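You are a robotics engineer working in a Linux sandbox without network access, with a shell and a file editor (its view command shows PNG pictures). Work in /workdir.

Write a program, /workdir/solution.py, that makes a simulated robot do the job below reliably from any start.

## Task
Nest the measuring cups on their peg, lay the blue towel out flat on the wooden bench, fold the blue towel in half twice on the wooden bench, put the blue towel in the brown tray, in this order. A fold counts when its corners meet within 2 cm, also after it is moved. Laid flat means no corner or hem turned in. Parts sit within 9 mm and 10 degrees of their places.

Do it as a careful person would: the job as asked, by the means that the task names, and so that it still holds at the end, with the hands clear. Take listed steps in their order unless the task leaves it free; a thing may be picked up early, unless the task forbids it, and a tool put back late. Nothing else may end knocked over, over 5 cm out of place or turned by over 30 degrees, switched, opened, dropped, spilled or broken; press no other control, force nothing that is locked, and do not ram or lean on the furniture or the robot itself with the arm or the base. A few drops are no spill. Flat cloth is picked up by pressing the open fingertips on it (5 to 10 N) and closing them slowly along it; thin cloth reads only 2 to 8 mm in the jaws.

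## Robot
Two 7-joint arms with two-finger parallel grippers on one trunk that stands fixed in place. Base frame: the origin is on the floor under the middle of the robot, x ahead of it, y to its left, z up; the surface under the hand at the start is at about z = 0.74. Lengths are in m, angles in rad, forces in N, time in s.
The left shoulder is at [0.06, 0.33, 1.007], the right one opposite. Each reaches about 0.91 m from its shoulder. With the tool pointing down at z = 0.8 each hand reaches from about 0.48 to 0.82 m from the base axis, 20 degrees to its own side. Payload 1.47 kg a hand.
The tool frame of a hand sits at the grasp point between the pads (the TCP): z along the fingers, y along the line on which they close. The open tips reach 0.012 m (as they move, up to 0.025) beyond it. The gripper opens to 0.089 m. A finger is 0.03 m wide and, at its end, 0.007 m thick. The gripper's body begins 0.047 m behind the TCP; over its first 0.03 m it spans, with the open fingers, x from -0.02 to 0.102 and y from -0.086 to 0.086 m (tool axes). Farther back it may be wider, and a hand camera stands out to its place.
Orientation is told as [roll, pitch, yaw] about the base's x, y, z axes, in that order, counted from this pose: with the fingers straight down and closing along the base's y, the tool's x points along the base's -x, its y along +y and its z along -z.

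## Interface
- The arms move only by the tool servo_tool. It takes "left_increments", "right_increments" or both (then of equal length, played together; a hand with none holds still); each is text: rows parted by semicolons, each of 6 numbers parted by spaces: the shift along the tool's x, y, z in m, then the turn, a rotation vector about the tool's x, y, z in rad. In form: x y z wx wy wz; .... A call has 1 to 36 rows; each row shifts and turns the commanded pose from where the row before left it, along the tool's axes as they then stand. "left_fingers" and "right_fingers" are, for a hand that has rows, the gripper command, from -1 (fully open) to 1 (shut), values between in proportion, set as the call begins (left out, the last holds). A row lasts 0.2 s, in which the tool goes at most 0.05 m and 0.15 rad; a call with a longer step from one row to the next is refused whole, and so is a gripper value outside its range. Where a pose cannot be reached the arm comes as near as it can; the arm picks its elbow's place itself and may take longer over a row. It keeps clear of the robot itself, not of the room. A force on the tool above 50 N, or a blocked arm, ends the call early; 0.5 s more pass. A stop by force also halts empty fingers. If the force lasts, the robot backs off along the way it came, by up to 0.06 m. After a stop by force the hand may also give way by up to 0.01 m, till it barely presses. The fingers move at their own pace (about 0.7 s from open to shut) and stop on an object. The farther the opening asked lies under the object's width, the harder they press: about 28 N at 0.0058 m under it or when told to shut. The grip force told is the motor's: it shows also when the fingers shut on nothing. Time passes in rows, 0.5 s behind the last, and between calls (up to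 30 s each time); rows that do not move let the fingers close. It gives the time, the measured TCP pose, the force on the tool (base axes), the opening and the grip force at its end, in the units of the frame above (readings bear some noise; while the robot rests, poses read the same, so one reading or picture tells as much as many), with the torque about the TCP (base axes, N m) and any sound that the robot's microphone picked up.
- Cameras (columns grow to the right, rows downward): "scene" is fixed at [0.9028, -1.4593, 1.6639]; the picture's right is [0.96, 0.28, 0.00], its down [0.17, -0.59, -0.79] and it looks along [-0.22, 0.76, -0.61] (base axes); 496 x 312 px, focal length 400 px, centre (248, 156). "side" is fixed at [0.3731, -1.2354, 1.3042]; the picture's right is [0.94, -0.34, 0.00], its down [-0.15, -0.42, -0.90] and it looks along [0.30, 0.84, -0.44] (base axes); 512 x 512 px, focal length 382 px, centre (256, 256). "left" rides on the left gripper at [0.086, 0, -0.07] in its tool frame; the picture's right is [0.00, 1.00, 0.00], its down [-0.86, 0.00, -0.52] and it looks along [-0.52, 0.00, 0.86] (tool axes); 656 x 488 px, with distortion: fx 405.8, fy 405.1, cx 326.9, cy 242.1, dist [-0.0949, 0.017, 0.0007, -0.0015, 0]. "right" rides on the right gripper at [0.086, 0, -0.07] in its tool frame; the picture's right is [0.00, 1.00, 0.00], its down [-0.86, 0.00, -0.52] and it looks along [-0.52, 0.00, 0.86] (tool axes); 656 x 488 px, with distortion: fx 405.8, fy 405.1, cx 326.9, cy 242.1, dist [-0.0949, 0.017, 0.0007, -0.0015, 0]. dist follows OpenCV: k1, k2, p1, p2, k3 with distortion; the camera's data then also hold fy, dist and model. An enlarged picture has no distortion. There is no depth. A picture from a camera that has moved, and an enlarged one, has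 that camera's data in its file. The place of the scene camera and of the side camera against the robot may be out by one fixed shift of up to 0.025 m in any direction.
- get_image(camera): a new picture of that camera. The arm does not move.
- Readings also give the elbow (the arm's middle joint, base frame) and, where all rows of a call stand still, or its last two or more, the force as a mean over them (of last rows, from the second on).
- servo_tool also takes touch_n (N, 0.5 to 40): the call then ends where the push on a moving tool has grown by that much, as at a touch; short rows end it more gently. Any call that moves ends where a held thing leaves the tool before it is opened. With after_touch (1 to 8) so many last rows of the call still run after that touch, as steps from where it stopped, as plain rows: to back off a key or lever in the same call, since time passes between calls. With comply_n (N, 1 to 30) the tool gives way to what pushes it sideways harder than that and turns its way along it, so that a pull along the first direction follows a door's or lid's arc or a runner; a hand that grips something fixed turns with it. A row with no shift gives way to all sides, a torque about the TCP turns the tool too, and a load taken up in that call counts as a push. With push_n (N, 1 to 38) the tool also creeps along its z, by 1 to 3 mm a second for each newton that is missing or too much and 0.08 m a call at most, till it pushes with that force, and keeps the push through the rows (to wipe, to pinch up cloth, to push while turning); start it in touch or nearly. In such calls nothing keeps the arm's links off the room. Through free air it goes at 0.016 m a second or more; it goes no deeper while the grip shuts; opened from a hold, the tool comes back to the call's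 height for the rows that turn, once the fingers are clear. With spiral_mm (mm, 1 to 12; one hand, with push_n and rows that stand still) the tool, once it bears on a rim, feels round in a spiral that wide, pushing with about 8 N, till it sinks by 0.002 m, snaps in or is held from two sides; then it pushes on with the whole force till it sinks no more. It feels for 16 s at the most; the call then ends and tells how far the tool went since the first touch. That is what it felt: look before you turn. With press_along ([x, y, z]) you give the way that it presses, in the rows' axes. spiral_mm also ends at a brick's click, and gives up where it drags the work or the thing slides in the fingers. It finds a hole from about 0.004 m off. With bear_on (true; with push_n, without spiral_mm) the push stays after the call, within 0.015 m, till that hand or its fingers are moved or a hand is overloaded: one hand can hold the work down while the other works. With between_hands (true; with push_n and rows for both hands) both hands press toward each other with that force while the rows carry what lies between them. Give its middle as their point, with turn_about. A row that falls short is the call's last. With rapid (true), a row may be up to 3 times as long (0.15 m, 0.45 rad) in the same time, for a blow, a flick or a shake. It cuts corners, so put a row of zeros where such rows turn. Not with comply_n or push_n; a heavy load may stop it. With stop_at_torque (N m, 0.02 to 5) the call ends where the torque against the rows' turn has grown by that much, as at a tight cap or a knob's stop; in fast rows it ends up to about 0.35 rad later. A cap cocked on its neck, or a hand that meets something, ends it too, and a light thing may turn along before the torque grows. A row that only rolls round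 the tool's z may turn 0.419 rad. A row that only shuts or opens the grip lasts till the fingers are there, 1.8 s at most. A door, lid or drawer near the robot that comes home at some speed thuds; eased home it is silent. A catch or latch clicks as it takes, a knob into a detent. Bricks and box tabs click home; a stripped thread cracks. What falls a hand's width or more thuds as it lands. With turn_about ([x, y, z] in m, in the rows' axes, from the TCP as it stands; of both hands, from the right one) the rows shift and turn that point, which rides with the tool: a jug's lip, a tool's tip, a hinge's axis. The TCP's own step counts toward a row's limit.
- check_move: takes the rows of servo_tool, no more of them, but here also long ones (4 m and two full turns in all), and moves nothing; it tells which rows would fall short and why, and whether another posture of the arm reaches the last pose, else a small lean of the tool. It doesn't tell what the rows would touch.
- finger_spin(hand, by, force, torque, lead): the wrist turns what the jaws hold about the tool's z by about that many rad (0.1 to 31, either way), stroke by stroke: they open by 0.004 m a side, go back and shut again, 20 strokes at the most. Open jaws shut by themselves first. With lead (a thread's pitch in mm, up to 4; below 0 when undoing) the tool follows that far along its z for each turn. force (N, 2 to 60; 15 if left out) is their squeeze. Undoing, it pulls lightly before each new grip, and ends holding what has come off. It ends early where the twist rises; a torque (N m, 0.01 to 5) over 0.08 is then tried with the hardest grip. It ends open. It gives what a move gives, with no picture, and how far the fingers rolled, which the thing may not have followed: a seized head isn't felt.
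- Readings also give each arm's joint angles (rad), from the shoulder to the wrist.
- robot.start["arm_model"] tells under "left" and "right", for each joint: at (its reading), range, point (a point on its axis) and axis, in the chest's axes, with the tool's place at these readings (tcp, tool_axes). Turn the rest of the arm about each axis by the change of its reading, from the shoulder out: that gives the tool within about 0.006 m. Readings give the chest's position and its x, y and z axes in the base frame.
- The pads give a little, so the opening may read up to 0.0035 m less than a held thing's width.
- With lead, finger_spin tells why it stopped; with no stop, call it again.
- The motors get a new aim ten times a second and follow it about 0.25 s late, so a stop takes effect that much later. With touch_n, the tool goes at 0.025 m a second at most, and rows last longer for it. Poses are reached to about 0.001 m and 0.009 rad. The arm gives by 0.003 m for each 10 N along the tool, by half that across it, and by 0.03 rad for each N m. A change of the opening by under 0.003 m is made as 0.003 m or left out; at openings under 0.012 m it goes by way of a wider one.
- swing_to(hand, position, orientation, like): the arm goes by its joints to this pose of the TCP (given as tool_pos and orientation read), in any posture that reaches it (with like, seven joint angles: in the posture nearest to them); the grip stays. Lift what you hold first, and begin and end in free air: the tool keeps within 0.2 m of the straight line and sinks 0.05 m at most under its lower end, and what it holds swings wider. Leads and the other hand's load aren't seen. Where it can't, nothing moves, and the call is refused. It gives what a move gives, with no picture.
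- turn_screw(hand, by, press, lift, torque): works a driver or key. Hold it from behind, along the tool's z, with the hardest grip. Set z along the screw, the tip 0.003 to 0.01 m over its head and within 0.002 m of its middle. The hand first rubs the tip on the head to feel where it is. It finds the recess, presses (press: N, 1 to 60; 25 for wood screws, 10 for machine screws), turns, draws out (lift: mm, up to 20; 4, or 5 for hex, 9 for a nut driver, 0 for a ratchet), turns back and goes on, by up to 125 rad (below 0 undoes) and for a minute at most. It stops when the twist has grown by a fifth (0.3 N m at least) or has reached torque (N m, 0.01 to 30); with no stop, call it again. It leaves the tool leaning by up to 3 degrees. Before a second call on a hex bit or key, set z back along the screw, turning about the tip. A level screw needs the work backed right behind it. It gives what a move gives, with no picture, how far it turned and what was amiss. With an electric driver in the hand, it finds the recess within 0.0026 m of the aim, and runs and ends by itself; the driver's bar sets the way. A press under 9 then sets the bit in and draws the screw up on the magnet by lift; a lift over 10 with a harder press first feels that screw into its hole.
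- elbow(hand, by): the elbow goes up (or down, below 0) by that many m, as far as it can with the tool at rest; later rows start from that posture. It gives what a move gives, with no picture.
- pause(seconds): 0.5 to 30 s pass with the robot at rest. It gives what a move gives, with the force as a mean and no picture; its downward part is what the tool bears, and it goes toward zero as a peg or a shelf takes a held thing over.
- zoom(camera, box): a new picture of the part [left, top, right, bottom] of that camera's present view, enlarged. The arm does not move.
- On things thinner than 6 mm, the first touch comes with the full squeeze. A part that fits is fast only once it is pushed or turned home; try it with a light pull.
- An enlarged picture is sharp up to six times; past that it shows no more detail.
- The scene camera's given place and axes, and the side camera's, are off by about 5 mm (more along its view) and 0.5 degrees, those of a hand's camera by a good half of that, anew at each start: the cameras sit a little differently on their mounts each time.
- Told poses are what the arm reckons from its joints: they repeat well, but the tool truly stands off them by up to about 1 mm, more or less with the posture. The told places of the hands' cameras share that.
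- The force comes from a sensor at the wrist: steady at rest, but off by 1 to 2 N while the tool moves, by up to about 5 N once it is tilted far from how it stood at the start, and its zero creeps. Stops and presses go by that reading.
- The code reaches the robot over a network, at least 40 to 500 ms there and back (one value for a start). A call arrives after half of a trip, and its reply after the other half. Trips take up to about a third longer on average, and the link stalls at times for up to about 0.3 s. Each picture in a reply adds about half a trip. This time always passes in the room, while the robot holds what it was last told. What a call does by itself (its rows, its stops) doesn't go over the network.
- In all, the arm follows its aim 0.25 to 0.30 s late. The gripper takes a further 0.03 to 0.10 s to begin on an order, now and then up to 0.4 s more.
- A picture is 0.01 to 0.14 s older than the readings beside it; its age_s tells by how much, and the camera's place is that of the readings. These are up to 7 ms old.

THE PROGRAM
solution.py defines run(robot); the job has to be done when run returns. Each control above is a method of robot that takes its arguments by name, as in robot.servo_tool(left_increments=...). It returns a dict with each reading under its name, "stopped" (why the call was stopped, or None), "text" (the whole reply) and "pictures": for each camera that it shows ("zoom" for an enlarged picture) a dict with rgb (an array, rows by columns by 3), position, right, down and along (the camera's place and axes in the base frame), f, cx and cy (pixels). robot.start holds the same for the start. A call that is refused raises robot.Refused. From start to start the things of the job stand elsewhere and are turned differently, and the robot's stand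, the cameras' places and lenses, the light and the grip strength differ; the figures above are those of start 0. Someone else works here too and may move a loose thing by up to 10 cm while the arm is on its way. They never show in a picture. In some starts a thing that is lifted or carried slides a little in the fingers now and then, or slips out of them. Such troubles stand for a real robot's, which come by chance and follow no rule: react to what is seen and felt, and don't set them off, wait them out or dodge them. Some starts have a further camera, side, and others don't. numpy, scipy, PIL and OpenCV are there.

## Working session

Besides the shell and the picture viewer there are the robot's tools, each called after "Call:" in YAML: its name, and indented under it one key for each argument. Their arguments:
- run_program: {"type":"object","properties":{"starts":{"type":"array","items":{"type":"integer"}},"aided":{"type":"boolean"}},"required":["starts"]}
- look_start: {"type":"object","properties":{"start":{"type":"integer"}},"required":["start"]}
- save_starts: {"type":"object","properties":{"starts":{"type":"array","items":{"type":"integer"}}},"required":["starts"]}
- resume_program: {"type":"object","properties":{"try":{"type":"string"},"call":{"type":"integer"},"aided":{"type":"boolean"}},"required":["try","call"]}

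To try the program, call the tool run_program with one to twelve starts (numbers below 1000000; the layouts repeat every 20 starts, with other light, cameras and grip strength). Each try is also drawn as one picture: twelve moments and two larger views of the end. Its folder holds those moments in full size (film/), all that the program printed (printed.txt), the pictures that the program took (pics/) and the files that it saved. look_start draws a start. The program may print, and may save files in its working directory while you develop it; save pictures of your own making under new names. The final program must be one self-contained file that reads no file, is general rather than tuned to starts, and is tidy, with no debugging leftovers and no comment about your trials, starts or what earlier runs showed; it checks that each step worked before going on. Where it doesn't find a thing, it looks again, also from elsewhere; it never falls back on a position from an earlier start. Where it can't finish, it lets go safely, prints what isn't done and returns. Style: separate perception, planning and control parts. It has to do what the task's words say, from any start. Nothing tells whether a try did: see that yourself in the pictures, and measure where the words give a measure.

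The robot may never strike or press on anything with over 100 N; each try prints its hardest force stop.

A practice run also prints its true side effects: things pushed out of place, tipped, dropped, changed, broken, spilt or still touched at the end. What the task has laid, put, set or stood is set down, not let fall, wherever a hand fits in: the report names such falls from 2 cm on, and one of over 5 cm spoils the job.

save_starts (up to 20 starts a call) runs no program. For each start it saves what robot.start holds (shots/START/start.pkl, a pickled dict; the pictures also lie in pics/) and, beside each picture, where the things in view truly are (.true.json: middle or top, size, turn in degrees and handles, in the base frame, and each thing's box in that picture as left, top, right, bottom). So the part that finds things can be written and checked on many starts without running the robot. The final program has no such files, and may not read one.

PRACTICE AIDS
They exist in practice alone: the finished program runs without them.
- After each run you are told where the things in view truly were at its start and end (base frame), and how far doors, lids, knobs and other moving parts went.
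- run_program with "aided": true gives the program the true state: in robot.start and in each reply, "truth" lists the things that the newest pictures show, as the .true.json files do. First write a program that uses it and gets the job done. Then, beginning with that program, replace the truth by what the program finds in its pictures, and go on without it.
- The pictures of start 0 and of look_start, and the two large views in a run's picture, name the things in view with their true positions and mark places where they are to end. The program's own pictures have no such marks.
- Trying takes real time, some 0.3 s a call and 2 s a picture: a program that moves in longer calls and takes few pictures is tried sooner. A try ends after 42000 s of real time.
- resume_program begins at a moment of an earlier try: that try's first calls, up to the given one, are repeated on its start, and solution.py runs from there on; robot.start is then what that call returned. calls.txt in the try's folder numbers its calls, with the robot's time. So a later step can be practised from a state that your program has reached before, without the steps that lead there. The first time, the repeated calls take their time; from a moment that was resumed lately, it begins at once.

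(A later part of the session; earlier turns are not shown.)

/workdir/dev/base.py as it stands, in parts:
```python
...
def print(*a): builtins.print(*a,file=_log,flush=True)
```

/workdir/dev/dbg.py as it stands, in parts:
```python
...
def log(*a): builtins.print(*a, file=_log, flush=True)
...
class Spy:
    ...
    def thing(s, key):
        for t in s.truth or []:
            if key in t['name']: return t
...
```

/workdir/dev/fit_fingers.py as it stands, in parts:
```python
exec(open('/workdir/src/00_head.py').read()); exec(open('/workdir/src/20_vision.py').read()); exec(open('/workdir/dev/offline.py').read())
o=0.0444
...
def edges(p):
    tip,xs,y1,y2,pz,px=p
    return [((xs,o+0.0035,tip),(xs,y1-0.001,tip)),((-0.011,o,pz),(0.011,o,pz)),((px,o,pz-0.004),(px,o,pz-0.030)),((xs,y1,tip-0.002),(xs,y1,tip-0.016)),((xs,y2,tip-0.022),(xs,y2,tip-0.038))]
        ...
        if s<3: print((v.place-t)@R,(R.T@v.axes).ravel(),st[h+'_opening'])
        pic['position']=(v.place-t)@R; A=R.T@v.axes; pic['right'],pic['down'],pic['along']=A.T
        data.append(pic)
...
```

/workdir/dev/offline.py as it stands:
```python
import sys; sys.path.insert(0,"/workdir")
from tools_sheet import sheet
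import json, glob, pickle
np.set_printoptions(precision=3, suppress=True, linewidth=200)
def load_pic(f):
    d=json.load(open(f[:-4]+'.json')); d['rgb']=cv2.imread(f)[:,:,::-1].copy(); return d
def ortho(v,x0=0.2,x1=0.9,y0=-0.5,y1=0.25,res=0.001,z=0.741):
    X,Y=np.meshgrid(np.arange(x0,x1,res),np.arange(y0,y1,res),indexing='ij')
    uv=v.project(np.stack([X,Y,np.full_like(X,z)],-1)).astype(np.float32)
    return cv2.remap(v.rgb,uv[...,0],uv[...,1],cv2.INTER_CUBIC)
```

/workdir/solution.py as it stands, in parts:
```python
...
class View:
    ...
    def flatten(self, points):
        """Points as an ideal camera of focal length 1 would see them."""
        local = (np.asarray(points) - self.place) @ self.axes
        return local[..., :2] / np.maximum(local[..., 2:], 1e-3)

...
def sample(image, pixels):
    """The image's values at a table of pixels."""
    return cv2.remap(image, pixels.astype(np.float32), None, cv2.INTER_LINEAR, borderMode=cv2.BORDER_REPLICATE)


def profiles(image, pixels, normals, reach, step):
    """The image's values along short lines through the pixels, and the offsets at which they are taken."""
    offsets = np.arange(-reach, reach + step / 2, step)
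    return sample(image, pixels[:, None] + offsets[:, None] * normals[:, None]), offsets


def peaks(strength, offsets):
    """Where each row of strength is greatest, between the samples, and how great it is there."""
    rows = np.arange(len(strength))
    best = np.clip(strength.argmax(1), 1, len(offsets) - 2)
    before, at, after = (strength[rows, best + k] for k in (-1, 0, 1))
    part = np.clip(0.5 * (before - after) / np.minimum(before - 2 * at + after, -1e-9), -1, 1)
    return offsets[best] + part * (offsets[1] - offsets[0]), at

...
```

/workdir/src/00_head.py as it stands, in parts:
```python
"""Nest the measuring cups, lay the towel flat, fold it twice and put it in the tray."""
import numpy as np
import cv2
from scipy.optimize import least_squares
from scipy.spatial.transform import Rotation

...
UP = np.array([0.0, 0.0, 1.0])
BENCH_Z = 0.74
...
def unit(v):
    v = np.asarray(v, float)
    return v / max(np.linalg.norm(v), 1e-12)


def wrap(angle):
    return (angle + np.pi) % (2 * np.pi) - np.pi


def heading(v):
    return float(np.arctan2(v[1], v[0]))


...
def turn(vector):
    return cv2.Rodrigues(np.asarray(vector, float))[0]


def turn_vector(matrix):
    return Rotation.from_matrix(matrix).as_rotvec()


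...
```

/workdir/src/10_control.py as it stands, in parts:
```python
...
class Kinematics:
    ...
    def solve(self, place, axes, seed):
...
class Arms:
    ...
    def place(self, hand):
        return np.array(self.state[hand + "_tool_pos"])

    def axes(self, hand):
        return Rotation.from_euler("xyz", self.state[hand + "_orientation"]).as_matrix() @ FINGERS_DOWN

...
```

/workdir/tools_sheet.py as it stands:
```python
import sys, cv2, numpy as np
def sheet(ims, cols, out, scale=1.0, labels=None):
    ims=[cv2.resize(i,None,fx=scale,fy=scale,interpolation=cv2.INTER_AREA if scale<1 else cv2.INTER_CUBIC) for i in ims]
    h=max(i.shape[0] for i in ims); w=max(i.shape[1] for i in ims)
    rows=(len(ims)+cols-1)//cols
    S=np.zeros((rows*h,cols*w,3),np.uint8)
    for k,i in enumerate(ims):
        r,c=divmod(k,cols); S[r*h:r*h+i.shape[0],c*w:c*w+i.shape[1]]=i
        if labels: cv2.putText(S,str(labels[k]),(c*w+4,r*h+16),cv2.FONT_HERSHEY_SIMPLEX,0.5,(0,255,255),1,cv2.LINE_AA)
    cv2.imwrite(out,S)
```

View /workdir/tmp/a.png

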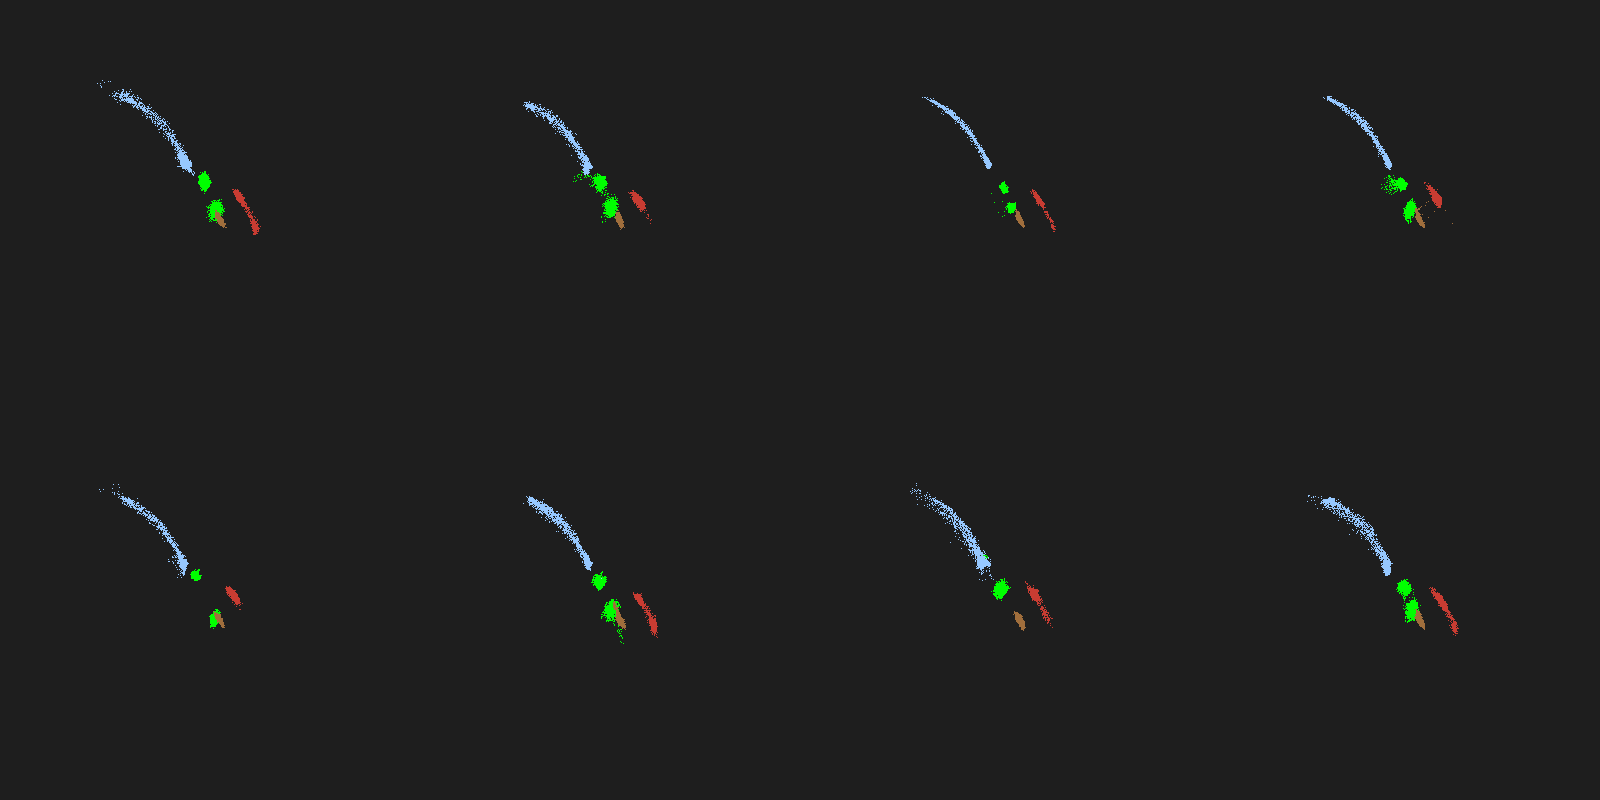

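```bash
cd /workdir; cat >> src/00_head.py <<'E'


class Pose:
    """A place and axes (the columns of a rotation); a * b is b, given in the frame a."""

    def __init__(self, place=(0.0, 0.0, 0.0), axes=np.eye(3)):
        self.place, self.axes = np.array(place, float), np.array(axes, float)

    def __mul__(self, other):
        return Pose(self.apply(other.place), self.axes @ other.axes)

    def apply(self, points):
        return np.asarray(points) @ self.axes.T + self.place

    def inverse(self):
        return Pose(-self.place @ self.axes, self.axes.T)

    def moved(self, shift, twist=(0.0, 0.0, 0.0)):
        """Shifted and turned along the axes of the frame it is given in."""
        return Pose(self.place + shift, turn(twist) @ self.axes)

    def angle_to(self, other):
        return float(np.linalg.norm(turn_vector(self.axes.T @ other.axes)))

    def distance_to(self, other):
        return float(np.linalg.norm(self.place - other.place))


def circle(radius, z, x=0.0, count=64):
    angles = np.arange(count) * 2 * np.pi / count
    return np.c_[x + radius * np.cos(angles), radius * np.sin(angles), np.full(count, z)]


def box(xs, ys, zs):
    return np.array([[x, y, z] for x in xs for y in ys for z in zs], float)


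# ----------------------------------------------------------------------------
# The hand, in its tool frame
# ----------------------------------------------------------------------------
FULL_OPENING = 0.0888
CAMERA = Pose([0.0863, 0.0, -0.0704], turn([0, -0.5434, 0]) @ turn([0, 0, np.pi / 2]))


def tip_reach(opening):
    """How far the fingertips stand beyond the TCP; they swing on links as they close."""
    return float(np.interp(opening, [0.0, 0.02, 0.05, 0.07, FULL_OPENING], [0.0275, 0.027, 0.024, 0.0195, 0.0125]))


def finger_parts(opening):
    """The two fingers with their links, each as the corner points of a convex body."""
    tip, pad = tip_reach(opening), opening / 2
    finger = np.r_[box((-0.016, 0.016), (pad, pad + 0.009), (tip + 0.001,)),
                   box((-0.017, 0.017), (pad, pad + 0.013), (tip - 0.04,))]
    link = box((-0.019, 0.019), (pad - 0.002, pad + 0.035), (tip - 0.038, tip - 0.075))
    return [part * [1, side, 1] for part in (finger, link) for side in (1, -1)]
E
cat > src/20_vision.py <<'E'


# ----------------------------------------------------------------------------
# Perception: pictures and colours
# ----------------------------------------------------------------------------
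# Each colour is a line in the plane of log(red / green) and log(blue / green), counted from the bench's wood.
SHADES = {
    "wood": [(-0.04, 0.12), (0.02, -0.14)],
    "grey": [(-0.30, 0.45), (-0.285, 0.41)],
    "white": [(-0.21, 0.36), (-0.12, 0.22)],
    "teal": [(-0.5, 0.39), (-2.0, 0.24)],
    "yellow": [(-0.04, -0.28), (0.16, -2.0)],
    "pink": [(0.0, 0.44), (1.2, 0.65)],
    "orange": [(0.2, 0.0), (0.3, -0.4), (0.9, -2.0)],
    "brown": [(0.1, 0.2), (0.16, 0.1)],
    "blue": [(-0.38, 0.62), (-0.8, 0.95)],
}
SHADE_STEP, SHADE_SPAN = 0.01, 2.0


@lru_cache(maxsize=None)
def shade_distances(name):
    """For every hue of the table, how far it lies from this colour's line."""
    steps = np.arange(-SHADE_SPAN, SHADE_SPAN, SHADE_STEP)
    hues, line = np.dstack(np.meshgrid(steps, steps)), np.array(SHADES[name])
    distances = []
    for a, b in zip(line[:-1], line[1:]):
        share = np.clip((hues - a) @ (b - a) / ((b - a) @ (b - a)), 0, 1)
        distances.append(np.linalg.norm(hues - a - share[..., None] * (b - a), axis=-1))
    return np.min(distances, 0).astype(np.float32)


@lru_cache(maxsize=None)
def shade_table(names):
    """For every hue of the table, from 0 to 1, how much nearer it is to one of these colours than to the rest."""
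    own = np.min([shade_distances(name) for name in names], 0)
    rest = np.min([shade_distances(name) for name in SHADES if name not in names], 0)
    return np.clip(0.5 + 1.0 * (rest - own) / (rest + own + 0.01), 0, 1)


def sample(image, pixels):
    """The image's values at a table of pixels."""
    return cv2.remap(image, pixels.astype(np.float32), None, cv2.INTER_LINEAR, borderMode=cv2.BORDER_REPLICATE)


class Camera:
    """A lens at a pose, whose axes are the picture's right, its down and the way it looks."""

    def __init__(self, picture, pose):
        self.pose = pose
        self.focal = np.array([picture["f"], picture.get("fy", picture["f"])])
        self.centre = np.array([picture["cx"], picture["cy"]]) - 0.5
        self.dist = np.array(picture.get("dist", np.zeros(5)), float)
        self.size = np.array(picture["rgb"].shape[1::-1])

    def _distort(self, ideal):
        k1, k2, p1, p2, k3 = self.dist
        x, y = ideal[..., 0], ideal[..., 1]
        r2 = np.minimum(x * x + y * y, 2.0)
        gain = 1 + r2 * (k1 + r2 * (k2 + r2 * k3))
        return np.stack([x * gain + 2 * p1 * x * y + p2 * (r2 + 2 * x * x),
                         y * gain + 2 * p2 * x * y + p1 * (r2 + 2 * y * y)], -1)

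    def flatten(self, points):
        """Points as an ideal camera of focal length 1 would see them."""
        local = (np.asarray(points) - self.pose.place) @ self.pose.axes
        return local[..., :2] / np.maximum(local[..., 2:], 5e-3)

    def project(self, points):
        return self._distort(self.flatten(points)) * self.focal + self.centre

    def rays(self, pixels):
        seen = (np.asarray(pixels, float) - self.centre) / self.focal
        ideal = seen.copy()
        for _ in range(6):
            ideal += seen - self._distort(ideal)
        return np.concatenate([ideal, np.ones_like(ideal[..., :1])], -1) @ self.pose.axes.T

    def on_plane(self, pixels, z):
        rays = self.rays(pixels)
        return self.pose.place + rays * ((z - self.pose.place[2]) / np.minimum(rays[..., 2:], -1e-3))

    def paint(self, parts):
        """The mask of the pixels that these convex bodies cover."""
        mask = np.zeros(self.size[::-1], np.uint8)
        for part in parts:
            corners = np.clip(self.project(part), -5000, 5000).round().astype(np.int32)
            cv2.fillConvexPoly(mask, cv2.convexHull(corners), 1)
        return mask


def told_pose(picture):
    return Pose(picture["position"], np.array([picture["right"], picture["down"], picture["along"]]).T)


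class View(Camera):
    """One picture: its hues counted from the wood's, and the part of it that the robot does not hide."""

    def __init__(self, picture, mount=Pose(), wood=None, hiding=()):
        super().__init__(picture, told_pose(picture) * mount)
        self.rgb = cv2.GaussianBlur(picture["rgb"].astype(np.float32), (0, 0), 0.8)
        logs = np.log(self.rgb + 4)
        self.hues = logs[..., ::2] - logs[..., 1:2]
        self.free = 1 - cv2.dilate(self.paint(hiding), np.ones((7, 7), np.uint8))
        self.wood = self._commonest_warm_hue() if wood is None else wood
        self.hues -= self.wood
        self._likeness = {}

    def _commonest_warm_hue(self):
        lit = self.rgb[..., 1] > 0.5 * np.percentile(self.rgb[..., 1], 90)
        hues = self.hues[lit & (self.free > 0) & (self.hues[..., 0] - self.hues[..., 1] > 0.25)][::5]
        if not len(hues):
            return np.array([0.19, -0.43], np.float32)
        wood = np.median(hues, 0)
        for spread in (0.25, 0.15, 0.1):
            gaps = np.linalg.norm(hues - wood, axis=1)
            wood = np.median(hues[gaps <= max(spread, gaps.min())], 0)
        return wood

    def likeness(self, *names):
        """From 0 to 1, how much each pixel looks like one of these colours."""
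        if names not in self._likeness:
            self._likeness[names] = sample(shade_table(names), (self.hues + SHADE_SPAN) / SHADE_STEP)
        return self._likeness[names]

    def shows(self, pixels):
        inside = np.all((pixels >= 2) & (pixels < self.size - 3), axis=-1)
        index = np.clip(pixels, 0, self.size - 1).astype(int)
        return inside & (self.free[index[..., 1], index[..., 0]] > 0)


# ----------------------------------------------------------------------------
# Perception: fitting a shape to the edges in pictures
# ----------------------------------------------------------------------------
def profiles(image, pixels, normals, reach, step):
    """The image's values along short lines through the pixels, and the offsets at which they are taken."""
    offsets = np.arange(-round(reach / step), round(reach / step) + 1) * step
    return sample(image, pixels[:, None] + offsets[:, None] * normals[:, None]), offsets


def peaks(strength, offsets):
    """Where each row of strength is greatest, between the samples, and how great it is there."""
    rows = np.arange(len(strength))
    best = np.clip(strength.argmax(1), 1, len(offsets) - 2)
    before, at, after = (strength[rows, best + k] for k in (-1, 0, 1))
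    part = np.clip(0.5 * (before - after) / np.minimum(before - 2 * at + after, -1e-9), -1, 1)
    return offsets[best] + part * (offsets[1] - offsets[0]), at


def normals_of(camera, points, tangents):
    along = camera.project(points + 1e-4 * tangents) - camera.project(points)
    return np.c_[along[:, 1], -along[:, 0]] / np.maximum(np.linalg.norm(along, axis=1, keepdims=True), 1e-12)


def adjust(pose, sightings, tolerance, anchor, slack):
    """Moves a pose so that its points fall on the edges seen, while it keeps within slack of the anchor.

    A sighting is (camera, points in the pose's frame, edge pixels, edge normals, weights).
    """
    def misses(candidate):
        return np.concatenate([((camera.project(candidate.apply(points)) - pixels) * normals).sum(1)
                               for camera, points, pixels, normals, _ in sightings])

    weights = np.concatenate([sighting[4] for sighting in sightings])
    for _ in range(3):
        miss = misses(pose)
        slopes = np.array([misses(pose.moved(step[:3], step[3:])) - miss for step in 1e-5 * np.eye(6)]).T / 1e-5
        pull = weights / (1 + (miss / tolerance) ** 2) / tolerance ** 2
        away = np.r_[pose.place - anchor.place, turn_vector(pose.axes @ anchor.axes.T)]
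        step = -np.linalg.solve((slopes.T * pull) @ slopes + np.diag(slack ** -2.0),
                                slopes.T @ (pull * miss) + away / slack ** 2)
        pose = pose.moved(step[:3], step[3:])
    return pose, misses(pose)


def finger_edges():
    """Points and tangents of the straight outlines of the open fingers; the finger lies to the tangent's left."""
    pad = FULL_OPENING / 2
    lines = [((0.0128, pad + 0.0035, 0.0132), (0.0128, pad + 0.008, 0.0132), 4),
             ((-0.011, pad, 0.0113), (0.011, pad, 0.0113), 12),
             ((-0.0149, pad, -0.019), (-0.0149, pad, 0.007), 14),
             ((0.0128, pad + 0.0089, 0.011), (0.0128, pad + 0.0089, -0.003), 8),
             ((0.0128, pad + 0.01, -0.009), (0.0128, pad + 0.01, -0.025), 8)]
    points = np.concatenate([np.linspace(start, end, count) for start, end, count in lines])
    tangents = np.concatenate([np.tile(unit(np.subtract(end, start)), (count, 1)) for start, end, count in lines])
    return np.r_[points, points * [1, -1, 1]], np.r_[tangents, tangents * [-1, 1, -1]]


def find_mount(pictures):
    """How a hand's camera sits off its told pose, from pictures in which it sees its wide open fingers."""
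    grey = cv2.GaussianBlur(np.mean([picture["rgb"].mean(2) for picture in pictures], 0).astype(np.float32), (0, 0), 0.8)
    camera, told = Camera(pictures[0], Pose()), CAMERA.inverse()
    points, tangents = finger_edges()
    tool = told
    for reach in (26, 20, 12, 6, 3, 2, 2):
        pixels = camera.project(tool.apply(points))
        normals = normals_of(camera, tool.apply(points), tangents @ tool.axes.T)
        values, offsets = profiles(grey, pixels, normals, reach, 0.5)
        offset, rise = peaks(np.gradient(values, axis=1), offsets)
        weights = np.clip(rise / 8, 0, 1) ** 2 * (pixels[:, 1] < camera.size[1] - 4)
        swing = (told * tool.inverse()).place
        tool = adjust(Pose(-swing, tool.axes @ told.axes.T), [], 1, None, None)[0] if False else tool
        offset_pose = tool * CAMERA
        offset_pose = adjust(offset_pose, [(camera, told.apply(points), pixels + offset[:, None] * normals, normals, weights)],
                             max(0.3, reach / 6), Pose(), np.array([0.002, 0.002, 0.004, 0.004, 0.004, 0.004]))[0]
        tool = offset_pose * told
    return (tool * CAMERA).inverse()
E
python3 - <<'E'
import re
p='/workdir/src/20_vision.py'; s=open(p).read()
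i=s.index('def find_mount')
s=s[:i]+'''def find_mount(pictures):
    """How a hand's camera sits off its told pose, from pictures in which it sees its wide open fingers."""
    grey = np.mean([picture["rgb"].mean(2) for picture in pictures], 0).astype(np.float32)
    grey, camera = cv2.GaussianBlur(grey, (0, 0), 0.8), Camera(pictures[0], Pose())
    points, tangents = finger_edges()
    points, tangents = CAMERA.inverse().apply(points), tangents @ CAMERA.axes
    error = Pose()
    for reach in (26, 20, 12, 6, 3, 2, 2):
        pixels = camera.project(error.apply(points))
        normals = normals_of(camera, error.apply(points), tangents)
        values, offsets = profiles(grey, pixels, normals, reach, 0.5)
        offset, rise = peaks(np.gradient(values, axis=1), offsets)
        weights = np.clip(rise / 8, 0, 1) ** 2 * (pixels[:, 1] < camera.size[1] - 4)
        error = adjust(error, [(camera, points, pixels + offset[:, None] * normals, normals, weights)],
                       max(0.3, reach / 6), Pose(), np.array([0.002, 0.002, 0.004, 0.004, 0.004, 0.004]))[0]
    return error.inverse()
'''
open(p,'w').write(s)
p='/workdir/src/00_head.py'; s=open(p).read()
s=s.replace('import numpy as np\nimport cv2\nfrom scipy.optimize import least_squares\n','from functools import lru_cache\n\nimport cv2\nimport numpy as np\n')
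open(p,'w').write(s)
E
cat > src/30_cups.py <<'E'


# ----------------------------------------------------------------------------
# Perception: cups. A cup's own frame lies in the middle of its mouth, x along the handle, z up.
# ----------------------------------------------------------------------------
CUP_RADIUS = {"teal": 0.052, "yellow": 0.045, "pink": 0.038, "orange": 0.0315, "white": 0.026}
CUP_HEIGHT, CUP_TAPER = 0.040, 0.0
HANDLE_END, HANDLE_HALF, HANDLE_THICK = 0.103, 0.009, 0.003
HOLE_X, HOLE_RADIUS = 0.091, 0.0055
PEG_RADIUS, PEG_HEIGHT = 0.0035, 0.024


def cup_parts(name):
    """The convex parts of a cup, each as its corner points."""
    radius = CUP_RADIUS[name]
    parts = [np.r_[circle(radius, 0.0), circle(radius - CUP_TAPER, -CUP_HEIGHT)],
             box((radius - 0.002, HANDLE_END), (-HANDLE_HALF, HANDLE_HALF), (0.0, -HANDLE_THICK))]
    if name == "teal":
        parts.append(np.r_[circle(PEG_RADIUS, 0.0, HOLE_X, 12), circle(PEG_RADIUS, PEG_HEIGHT - 0.004, HOLE_X, 12),
                           circle(0.001, PEG_HEIGHT, HOLE_X, 4)])
    return parts


def hull_of(camera, pose, part):
    """The corners of a convex part that make its outline in a camera, in order, and where the camera sees them."""
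    flat = camera.flatten(pose.apply(part)) * camera.focal[0]
    order = cv2.convexHull(flat.astype(np.float32), returnPoints=False)[:, 0]
    return part[np.r_[order, order[0]]], flat[np.r_[order, order[0]]]


def depth_within(flat, ring):
    """How many pixels deep each point lies in a convex ring."""
    sides = np.diff(ring, axis=0)
    outward = np.c_[sides[:, 1], -sides[:, 0]] / np.maximum(np.linalg.norm(sides, axis=1, keepdims=True), 1e-9)
    return ((ring[:-1] * outward).sum(1) - flat @ outward.T).min(1)


def outline(camera, pose, parts, holes=(), spacing=4.0):
    """Points and tangents, in the thing's frame, along its outline as a camera sees it.

    The holes are the two mouths of one bore; what shows through both is not part of the thing.
    """
    hulls = [hull_of(camera, pose, part) for part in list(parts) + list(holes)]
    all_points, all_tangents = [], []
    for index, (corners, ring) in enumerate(hulls):
        way = np.r_[0, np.cumsum(np.linalg.norm(np.diff(ring, axis=0), axis=1))]
        stops = np.linspace(0, way[-1], int(np.clip(way[-1] / spacing, 12, 160)), endpoint=False)
        side = np.searchsorted(way, stops, side="right") - 1
        tangents = corners[side + 1] - corners[side]
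        points = corners[side] + tangents * ((stops - way[side]) / (way[side + 1] - way[side]))[:, None]
        flat = camera.flatten(pose.apply(points)) * camera.focal[0]
        is_hole = index >= len(parts)
        keep = np.ones(len(points), bool)
        for other, (_, other_ring) in enumerate(hulls):
            if other >= len(parts) and is_hole and other != index:
                keep &= depth_within(flat, other_ring) > 0
            elif other < len(parts) and other != index and not (is_hole and other == 1):
                keep &= depth_within(flat, other_ring) < -2
        tangents /= np.linalg.norm(tangents, axis=1, keepdims=True)
        all_points.append(points[keep])
        all_tangents.append(-tangents[keep] if is_hole else tangents[keep])
    return np.concatenate(all_points), np.concatenate(all_tangents)


def colour_edges(view, name, pixels, normals, reach):
    """Along each normal: the offset at which a colour ends, and from 0 to 1 how clearly it does."""
    values, offsets = profiles(view.likeness(name), pixels, normals, reach + 3, 1.0)
    sums = np.cumsum(values, axis=1)
    fall = (2 * sums[:, 3:-3] - sums[:, :-6] - sums[:, 6:]) / 3
    offsets = offsets[3:-3] + 0.5
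    offset, clarity = peaks(fall * (1 - 0.3 * (offsets / reach) ** 2), offsets)
    return offset, np.clip(clarity, 0, 1)


def sharp_edges(view, pixels, normals, reach):
    """Along each normal: the offset at which the picture changes fastest, and from 0 to 1 how clear that is."""
    values, offsets = profiles(view.rgb, pixels, normals, reach + 0.5, 0.5)
    change = np.linalg.norm(np.gradient(values, axis=1), axis=2)
    offset, steepest = peaks(change, offsets)
    return offset, np.clip(steepest / 4, 0, 1) * (np.abs(offset) < reach)


class Cup:
    """A cup found in pictures: its pose, and the share of its outline that the pictures bear out."""

    def __init__(self, name, pose, share=0.0, seen=0):
        self.name, self.pose, self.share, self.seen = name, pose, share, seen

    @property
    def tilt(self):
        return float(np.arccos(np.clip(self.pose.axes[2, 2], -1, 1)))

    def parts(self):
        return [self.pose.apply(part) for part in cup_parts(self.name)]


def sight_cup(view, name, pose, reach, sharp):
    holes = [circle(HOLE_RADIUS, z, HOLE_X, 24) for z in (0.0, -HANDLE_THICK)] if sharp and name != "teal" else []
    points, tangents = outline(view, pose, cup_parts(name), holes)
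    pixels = view.project(pose.apply(points))
    shown = view.shows(pixels)
    points, tangents, pixels = points[shown], tangents[shown], pixels[shown]
    if not len(points):
        return view, points, pixels, pixels, np.zeros(0)
    normals = normals_of(view, pose.apply(points), tangents @ pose.axes.T)
    offset, weights = colour_edges(view, name, pixels, normals, max(reach, 3))
    if sharp:
        offset, clarity = sharp_edges(view, pixels, normals, reach)
        weights = clarity * np.clip(0.2 + 2 * weights, 0, 1)
    return view, points, pixels + offset[:, None] * normals, normals, weights


def fit_cup(name, pose, views, reaches=(12, 8, 5, 3), slack=(0.03, 0.3)):
    """Fits a cup's pose to its outline in the views, first by its colour and then by the sharp edges."""
    anchor, slack = pose, np.repeat(slack, 3)
    for reach, sharp in [(reach, False) for reach in reaches] + [(2, True), (1.5, True)]:
        sightings = [sight_cup(view, name, pose, reach, sharp) for view in views]
        pose, misses = adjust(pose, sightings, 0.4 if sharp else reach / 3, anchor, slack)
    weights = np.concatenate([sighting[4] for sighting in sightings])
    borne_out = (weights > 0.3) & (np.abs(misses) < 1.0)
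    return Cup(name, pose, borne_out.sum() / max(len(weights), 40), int(borne_out.sum()))


def cup_spots(view, name):
    """Where on the bench a patch of a cup's colour is about as wide as its body."""
    mask = cv2.morphologyEx(((view.likeness(name) > 0.5) & (view.free > 0)).astype(np.uint8), cv2.MORPH_CLOSE,
                            np.ones((5, 5), np.uint8))
    depth = cv2.distanceTransform(cv2.copyMakeBorder(mask, 1, 1, 1, 1, cv2.BORDER_CONSTANT), cv2.DIST_L2, 5)[1:-1, 1:-1]
    count, labels, stats, _ = cv2.connectedComponentsWithStats((depth > 4).astype(np.uint8))
    spots = []
    for label in 1 + np.argsort(-stats[1:, cv2.CC_STAT_AREA])[:12]:
        patch = depth * (labels == label)
        spot = view.on_plane(np.argwhere(patch > 0.85 * patch.max()).mean(0)[::-1], BENCH_Z + 0.03)
        width = patch.max() * ((spot - view.pose.place) @ view.pose.axes[:, 2]) / view.focal[0]
        if 0.45 < width / CUP_RADIUS[name] < 1.4 and 0.15 < spot[0] < 1.0 and abs(spot[1]) < 0.8:
            spots.append(spot)
    return spots


def cup_guesses(name, spot, views):
    """The likeliest poses of a cup about a spot, for each way in which it can rest, the best first."""
    lying = np.arcsin((CUP_RADIUS[name] - HANDLE_HALF) / HANDLE_END)
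    rests = [np.eye(3), turn([0, 0.3, 0]), turn([np.pi, 0, 0]),
             turn([0, lying, 0]) @ turn([np.pi / 2, 0, 0]), turn([0, lying, 0]) @ turn([-np.pi / 2, 0, 0])]
    handle = np.linspace((CUP_RADIUS[name] + 0.012, 0, 0), (HANDLE_END - 0.003, 0, 0), 12)
    guesses = []
    for index, rest in enumerate(rests):
        poses = [Pose(spot, turn([0, 0, yaw]) @ rest) * Pose([0, 0, CUP_HEIGHT / 2]) for yaw in np.arange(0, 6.28, 0.07)]
        lines = np.array([pose.apply(handle) for pose in poses])
        beside = np.array([np.cross(pose.axes[:, 0], UP) for pose in poses])[:, None] * 0.022
        scores = np.zeros(len(poses))
        for view in views:
            for shift, weight in ((0, 1.0), (beside, -0.5), (-beside, -0.5)):
                pixels = view.project(lines + shift)
                scores += weight * (sample(view.likeness(name), pixels) * view.shows(pixels)).mean(1)
        scores = np.convolve(np.r_[scores[-1], scores, scores[0]], [0.3, 0.4, 0.3], "valid")
        guesses.append((scores.max() * (1.0 if index < 2 else 0.8), poses[int(scores.argmax())]))
    return sorted(guesses, key=lambda guess: -guess[0])


def find_cup(name, views):
    """The cup of this colour as the views show it, or None."""
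    spots = []
    for spot in (spot for view in views for spot in cup_spots(view, name)):
        near = [group for group in spots if np.linalg.norm(group[0] - spot) < 0.03]
        near[0].append(spot) if near else spots.append([spot])
    guesses = [guess for group in spots for guess in cup_guesses(name, np.mean(group, 0), views)]
    best = None
    for _, pose in sorted(guesses, key=lambda guess: -guess[0])[:8]:
        cup = fit_cup(name, pose, views)
        lowest = min(part[:, 2].min() for part in cup.parts())
        if -0.008 < lowest - BENCH_Z < 0.05 and (best is None or cup.share > best.share):
            best = cup
        if best is not None and best.share > 0.8:
            break
    return best if best is not None and best.share > 0.5 else None
E
cat > dev/cupdata.py <<'E'
for f in ('src/00_head.py','src/20_vision.py','src/30_cups.py','dev/offline.py'): exec(open('/workdir/'+f).read())
import time
N=('teal','yellow','pink','orange','white')
STARTS=[1,3,4,6,9,10,11,14,15,16,18,19]
def true_pose(t,n):
    hd=np.radians(t['yaw']-90); R=turn([0,0,hd]); c=np.array(t['centre'])-R[:,0]*(0.103-CUP_RADIUS[n])/2; c[2]=t['foot_top_z'][0]+0.04
    return Pose(c,R)
def mkview(p,mount,wood=None,opening=FULL_OPENING):
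    tool=told_pose(p)*CAMERA.inverse(); return View(p,mount,wood,[tool.apply(x) for x in finger_parts(opening)])
def run_views(s,run='009'):
    F=sorted(glob.glob(f'/workdir/runs/{run}_start{s}/pics/*_left.png')); P=[load_pic(f) for f in F]
    mount=find_mount([P[0]]+P[2:5]); V=[mkview(p,mount) for p in P[2:5]]; wood=np.median([v.wood for v in V],0)
    return [mkview(p,mount,wood) for p in P[2:]],pickle.load(open(f'/workdir/runs/{run}_start{s}/T.pkl','rb')),mount
def draw(view,cups,sc=1):
    im=np.ascontiguousarray(view.rgb[...,::-1].astype(np.uint8)); im[view.free==0]//=2; im[view.free==0,2]+=60
    im=cv2.resize(im,None,fx=sc,fy=sc,interpolation=cv2.INTER_CUBIC)
    for c in cups:
        if c is None: continue
        _,pts,px,n,w=sight_cup(view,c.name,c.pose,1.5,True)
        for q,x,ww in zip(view.project(c.pose.apply(pts)),px,w): cv2.circle(im,tuple(((q+0.5)*sc).astype(int)),1,(0,255,0) if ww>0.3 and np.linalg.norm(q-x)<1 else (0,0,255),-1)
    return im
E
cat > dev/test_cups.py <<'E'
exec(open('/workdir/dev/cupdata.py').read())
ims=[];ALL={}
for s in STARTS:
    V,T,m=run_views(s); print(s,'mount',m.place*1000,turn_vector(m.axes)*1000,V[0].wood); C=[]
    for k,n in enumerate(N):
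        t=time.time(); c=find_cup(n,V[:3]); C.append(c); tp=true_pose(T[n],n)
        if c is None: print('   ',n,'NONE'); continue
        c2=fit_cup(n,c.pose,V[:3]+[V[3+k]],(5,3)); c3=fit_cup(n,c.pose,[V[3+k]],(5,3)); ALL[s,n]=c2.pose
        print('   %-6s %.1fs sh %.2f %.2f tilt %.1f/%d'%(n,time.time()-t,c.share,c2.share,np.degrees(c2.tilt),T[n]['tilt']),((c2.pose.place-tp.place)*1000).round(1) if not T[n]['tilt'] else '','yaw %.1f'%np.degrees(wrap(heading(c2.pose.axes[:,0])-heading(tp.axes[:,0]))),'single',((c3.pose.place-c2.pose.place)*1000).round(1),'%.1f'%np.degrees(c3.pose.angle_to(c2.pose)))
    ims.append(draw(V[0],C))
sheet(ims[:6],3,'/workdir/tmp/a.png',1.0); pickle.dump({k:(p.place,p.axes) for k,p in ALL.items()},open('/workdir/tmp/cups.pkl','wb'))
E
rm tmp/a.png; python3 dev/test_cups.py
```

```text
1 mount [-1.727  1.223  4.983] [-9.67  -3.371  4.102] [ 0.16  -0.364]
   teal   0.3s sh 0.52 0.44 tilt 3.4/0 [1.7 0.5 0.2] yaw 0.7 single [-1.6 -1.  -1.8] 2.7
    yellow NONE
   pink   0.3s sh 0.59 0.64 tilt 4.0/0 [-0.3 -1.4 -0.5] yaw 0.6 single [ 0.   0.2 -0.3] 1.9
   orange 0.4s sh 0.53 0.59 tilt 1.4/0 [-0.6 -2.3  0.6] yaw 0.5 single [-0.4 -0.1 -2.3] 4.5
   white  0.6s sh 0.66 0.53 tilt 3.9/0 [-0.2 -1.9 -1.3] yaw 0.7 single [ 0.6 -1.2  1.9] 11.0
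3 mount [-0.016  0.448 -4.443] [ 4.905  0.431 -6.561] [ 0.159 -0.414]
    teal NONE
    yellow NONE
   pink   0.3s sh 0.59 0.55 tilt 2.4/0 [-0.6 -2.  -0. ] yaw -0.5 single [-0.   0.1  0.2] 1.0
   orange 0.4s sh 0.58 0.48 tilt 20.6/20  yaw -2.3 single [-1.3  0.4 -0.6] 4.2
   white  0.6s sh 0.62 0.62 tilt 4.5/0 [-1.  -0.3 -0.6] yaw -0.0 single [ 2.2 -2.6 10.1] 8.7
4 mount [-0.683  0.865  1.442] [-6.978 -3.089  0.966] [ 0.225 -0.463]
   teal   0.3s sh 0.54 0.46 tilt 2.4/0 [-0.1  0.1 -1.8] yaw 0.3 single [-0.9 -0.6 -0.9] 1.8
   yellow 0.3s sh 0.56 0.40 tilt 8.9/0 [ 0.9 -1.4  1.1] yaw 0.6 single [-2.2  0.6 -4.2] 10.8
   pink   0.3s sh 0.57 0.57 tilt 4.1/0 [-0.7  0.3  0. ] yaw 0.5 single [ 0.1 -0.  -2. ] 2.8
   orange 0.4s sh 0.53 0.41 tilt 15.6/19  yaw 1.4 single [ 0.6 -0.5 -3.4] 5.3
   white  0.5s sh 0.56 0.53 tilt 3.4/0 [-2.  -0.6  0.9] yaw 0.2 single [1.3 1.1 4.5] 4.3
6 mount [-0.827 -1.05   0.929] [ 3.013  2.18  -0.982] [ 0.268 -0.437]
   teal   0.2s sh 0.62 0.59 tilt 2.4/0 [ 1.2 -0.9 -4. ] yaw -0.0 single [ 0.  -0.   1.2] 0.9
   yellow 0.2s sh 0.58 0.44 tilt 16.2/17  yaw -3.5 single [-1.2 -1.   0.9] 4.6
   pink   0.3s sh 0.66 0.60 tilt 1.9/0 [ 0.8 -0.9 -1.1] yaw -0.9 single [-0.2 -0.3  0.6] 1.9
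   orange 0.2s sh 0.61 0.48 tilt 16.9/16  yaw 0.7 single [-1.3  0.8 -1.1] 3.9
   white  0.5s sh 0.69 0.59 tilt 3.3/0 [ 0.2 -0.5 -1.8] yaw -0.4 single [ 0.2 -0.  -0.9] 3.6
9 mount [ 1.609 -2.229 -4.1  ] [ 6.261  2.655 -0.169] [ 0.175 -0.385]
   teal   0.3s sh 0.51 0.56 tilt 4.2/0 [ 1.1 -0.6 -3. ] yaw -0.3 single [1.1 1.4 0.6] 4.6
   yellow 0.3s sh 0.65 0.49 tilt 3.5/0 [ 1.   0.3 -5. ] yaw 0.1 single [ 0.6 -0.5  3.7] 3.7
   pink   0.3s sh 0.64 0.57 tilt 2.0/0 [ 0.5 -0.2 -2.5] yaw 0.0 single [-0.8 -1.1  2.3] 2.4
   orange 0.4s sh 0.54 0.48 tilt 3.2/0 [-0.3 -0.8 -0.8] yaw -0.2 single [-1.3  0.5 -3.3] 4.3
   white  0.5s sh 0.64 0.64 tilt 90.6/88  yaw 78.5 single [ -0.6   4.9 -11.9] 6.4
10 mount [-0.223  2.415  1.897] [-9.716 -1.286  0.531] [ 0.159 -0.329]
   teal   0.3s sh 0.56 0.46 tilt 1.3/0 [-0.7  1.1  0.5] yaw 0.4 single [ 0.  -2.1 -4.6] 5.2
    yellow NONE
   pink   0.3s sh 0.68 0.53 tilt 4.7/0 [-0.3 -1.3 -1.6] yaw 0.2 single [ 0.2 -0.  -1.3] 3.2
   orange 0.4s sh 0.52 0.48 tilt 14.1/21  yaw 2.9 single [ 0.  -0.2 -0.5] 0.8
   white  0.5s sh 0.59 0.52 tilt 13.2/0 [-1.1 -3.5  0.1] yaw -0.3 single [-0.6 -2.4 -2.6] 2.5
11 mount [ 1.31  -0.827 -7.032] [6.737 1.936 2.032] [ 0.204 -0.414]
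   teal   0.3s sh 0.62 0.58 tilt 4.5/0 [-0.3 -0.  -5.7] yaw -0.6 single [-0.4  0.6  0.5] 3.6
   yellow 0.2s sh 0.53 0.51 tilt 2.9/0 [-1.7 -0.7 -3.2] yaw 0.8 single [-0.5 -0.2 -1.3] 2.5
   pink   0.2s sh 0.62 0.69 tilt 0.3/0 [-0.6  0.3 -2.3] yaw 0.1 single [ 0.  -0.5 -0.8] 2.1
   orange 0.3s sh 0.56 0.57 tilt 17.9/19  yaw -2.6 single [-0.1  0.6 -0.7] 0.8
   white  0.5s sh 0.64 0.59 tilt 5.6/0 [-1.9 -1.8 -2.2] yaw 0.6 single [-1.8  1.1 -5. ] 6.6
14 mount [ 1.177 -0.453 -5.235] [ 6.114  2.631 -4.99 ] [ 0.084 -0.34 ]
   teal   0.3s sh 0.52 0.42 tilt 2.6/0 [ 0.5 -1.4 -2. ] yaw 0.6 single [ 0.5  0.7 -0.1] 2.7
   yellow 0.3s sh 0.61 0.58 tilt 4.8/0 [ 0.8 -2.1 -3.4] yaw -1.1 single [1.2 1.4 1.4] 5.9
   pink   0.2s sh 0.59 0.50 tilt 3.0/0 [ 0.7 -0.9 -1.5] yaw -0.5 single [-0.4 -0.1 -0.7] 2.9
   orange 0.4s sh 0.58 0.51 tilt 18.0/16  yaw -0.6 single [-2.3 -0.3 -1. ] 8.8
   white  0.6s sh 0.62 0.55 tilt 4.4/0 [ 0.1 -1.7 -1.3] yaw -0.1 single [ 3.4  0.6 10.2] 9.5
15 mount [0.042 1.834 6.237] [-9.139  1.696 -1.47 ] [ 0.175 -0.385]
    teal NONE
    yellow NONE
    pink NONE
    orange NONE
    white NONE
16 mount [-3.994 -1.188 -4.829] [ 0.507 -4.016 -0.93 ] [ 0.192 -0.415]
    teal NONE
    yellow NONE
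    pink NONE
    orange NONE
    white NONE
18 mount [ 1.688  0.072 -0.581] [0.412 9.526 0.807] [ 0.233 -0.429]
   teal   0.3s sh 0.53 0.42 tilt 4.2/0 [ 1.1 -0.2  2.3] yaw -0.1 single [-0.5 -0.1 -4.3] 5.5
    yellow NONE
   pink   0.3s sh 0.52 0.55 tilt 3.1/0 [-0.2 -0.4 -0.6] yaw -0.4 single [ 0.  -0.  -0.4] 1.0
   orange 0.4s sh 0.53 0.41 tilt 2.1/0 [-0.9  0.   3.4] yaw 0.2 single [-0.8 -0.6 -4.3] 3.8
   white  0.6s sh 0.60 0.50 tilt 0.8/0 [-0.5  0.1  5.8] yaw -0.4 single [0.7 0.9 0. ] 5.4
19 mount [-0.496  0.473  2.925] [-7.142 -0.543 -1.605] [ 0.176 -0.387]
   teal   0.3s sh 0.55 0.33 tilt 2.3/0 [0.9 1.1 1. ] yaw 0.1 single [-0.6 -0.3 -3.4] 0.7
    yellow NONE
   pink   0.3s sh 0.58 0.53 tilt 5.7/0 [0.1 0.4 1.3] yaw 0.8 single [ 0.3 -0.  -2.2] 4.5
    orange NONE
    white NONE
```

```bash
cd /workdir; cat > dev/fit_dims.py <<'E'
exec(open('/workdir/dev/cupdata.py').read())
from scipy.optimize import least_squares
F=sorted(glob.glob('/workdir/runs/008_start0/pics/*_left.png')); P=[load_pic(f) for f in F]; mount=find_mount(P); wood=mkview(P[2],mount).wood
Z=[mkview(load_pic(f),mount,wood) for f in sorted(glob.glob('/workdir/runs/008_start0/pics/*_zoom.png'))]
T=pickle.load(open('/workdir/runs/008_start0/T.pkl','rb')); ims=[]
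for k,n in enumerate(N):
    p=true_pose(T[n],n)
    if T[n]['tilt']: p=find_cup(n,[mkview(x,mount,wood) for x in P[2:5]]).pose
    for v in Z[2*k:2*k+2]: ims.append(draw(v,[Cup(n,p)]))
sheet([ims[i] for i in (0,1,2,3,5,9)],3,'/workdir/tmp/a.png',1.0)
E
rm -f tmp/a.png; python3 dev/fit_dims.py
```

```text
Traceback (most recent call last):
  File "/workdir/dev/fit_dims.py", line 8, in <module>
    if T[n]['tilt']: p=find_cup(n,[mkview(x,mount,wood) for x in P[2:5]]).pose
                       ^^^^^^^^^^^^^^^^^^^^^^^^^^^^^^^^^^^^^^^^^^^^^^^^^^^^^^^
AttributeError: 'NoneType' object has no attribute 'pose'
```

View /workdir/tmp/a.png

```text
The path /workdir/tmp/a.png does not exist. Please provide a valid path.
```

```bash
cd /workdir; sed -i "s/    if T\[n\]\['tilt'\]: p=.*/    if T[n]['tilt']: continue/; s/(0,1,2,3,5,9)/(0,1,2,3,5,7)/" dev/fit_dims.py;  python3 dev/fit_dims.py
```

```text
(no output)
```

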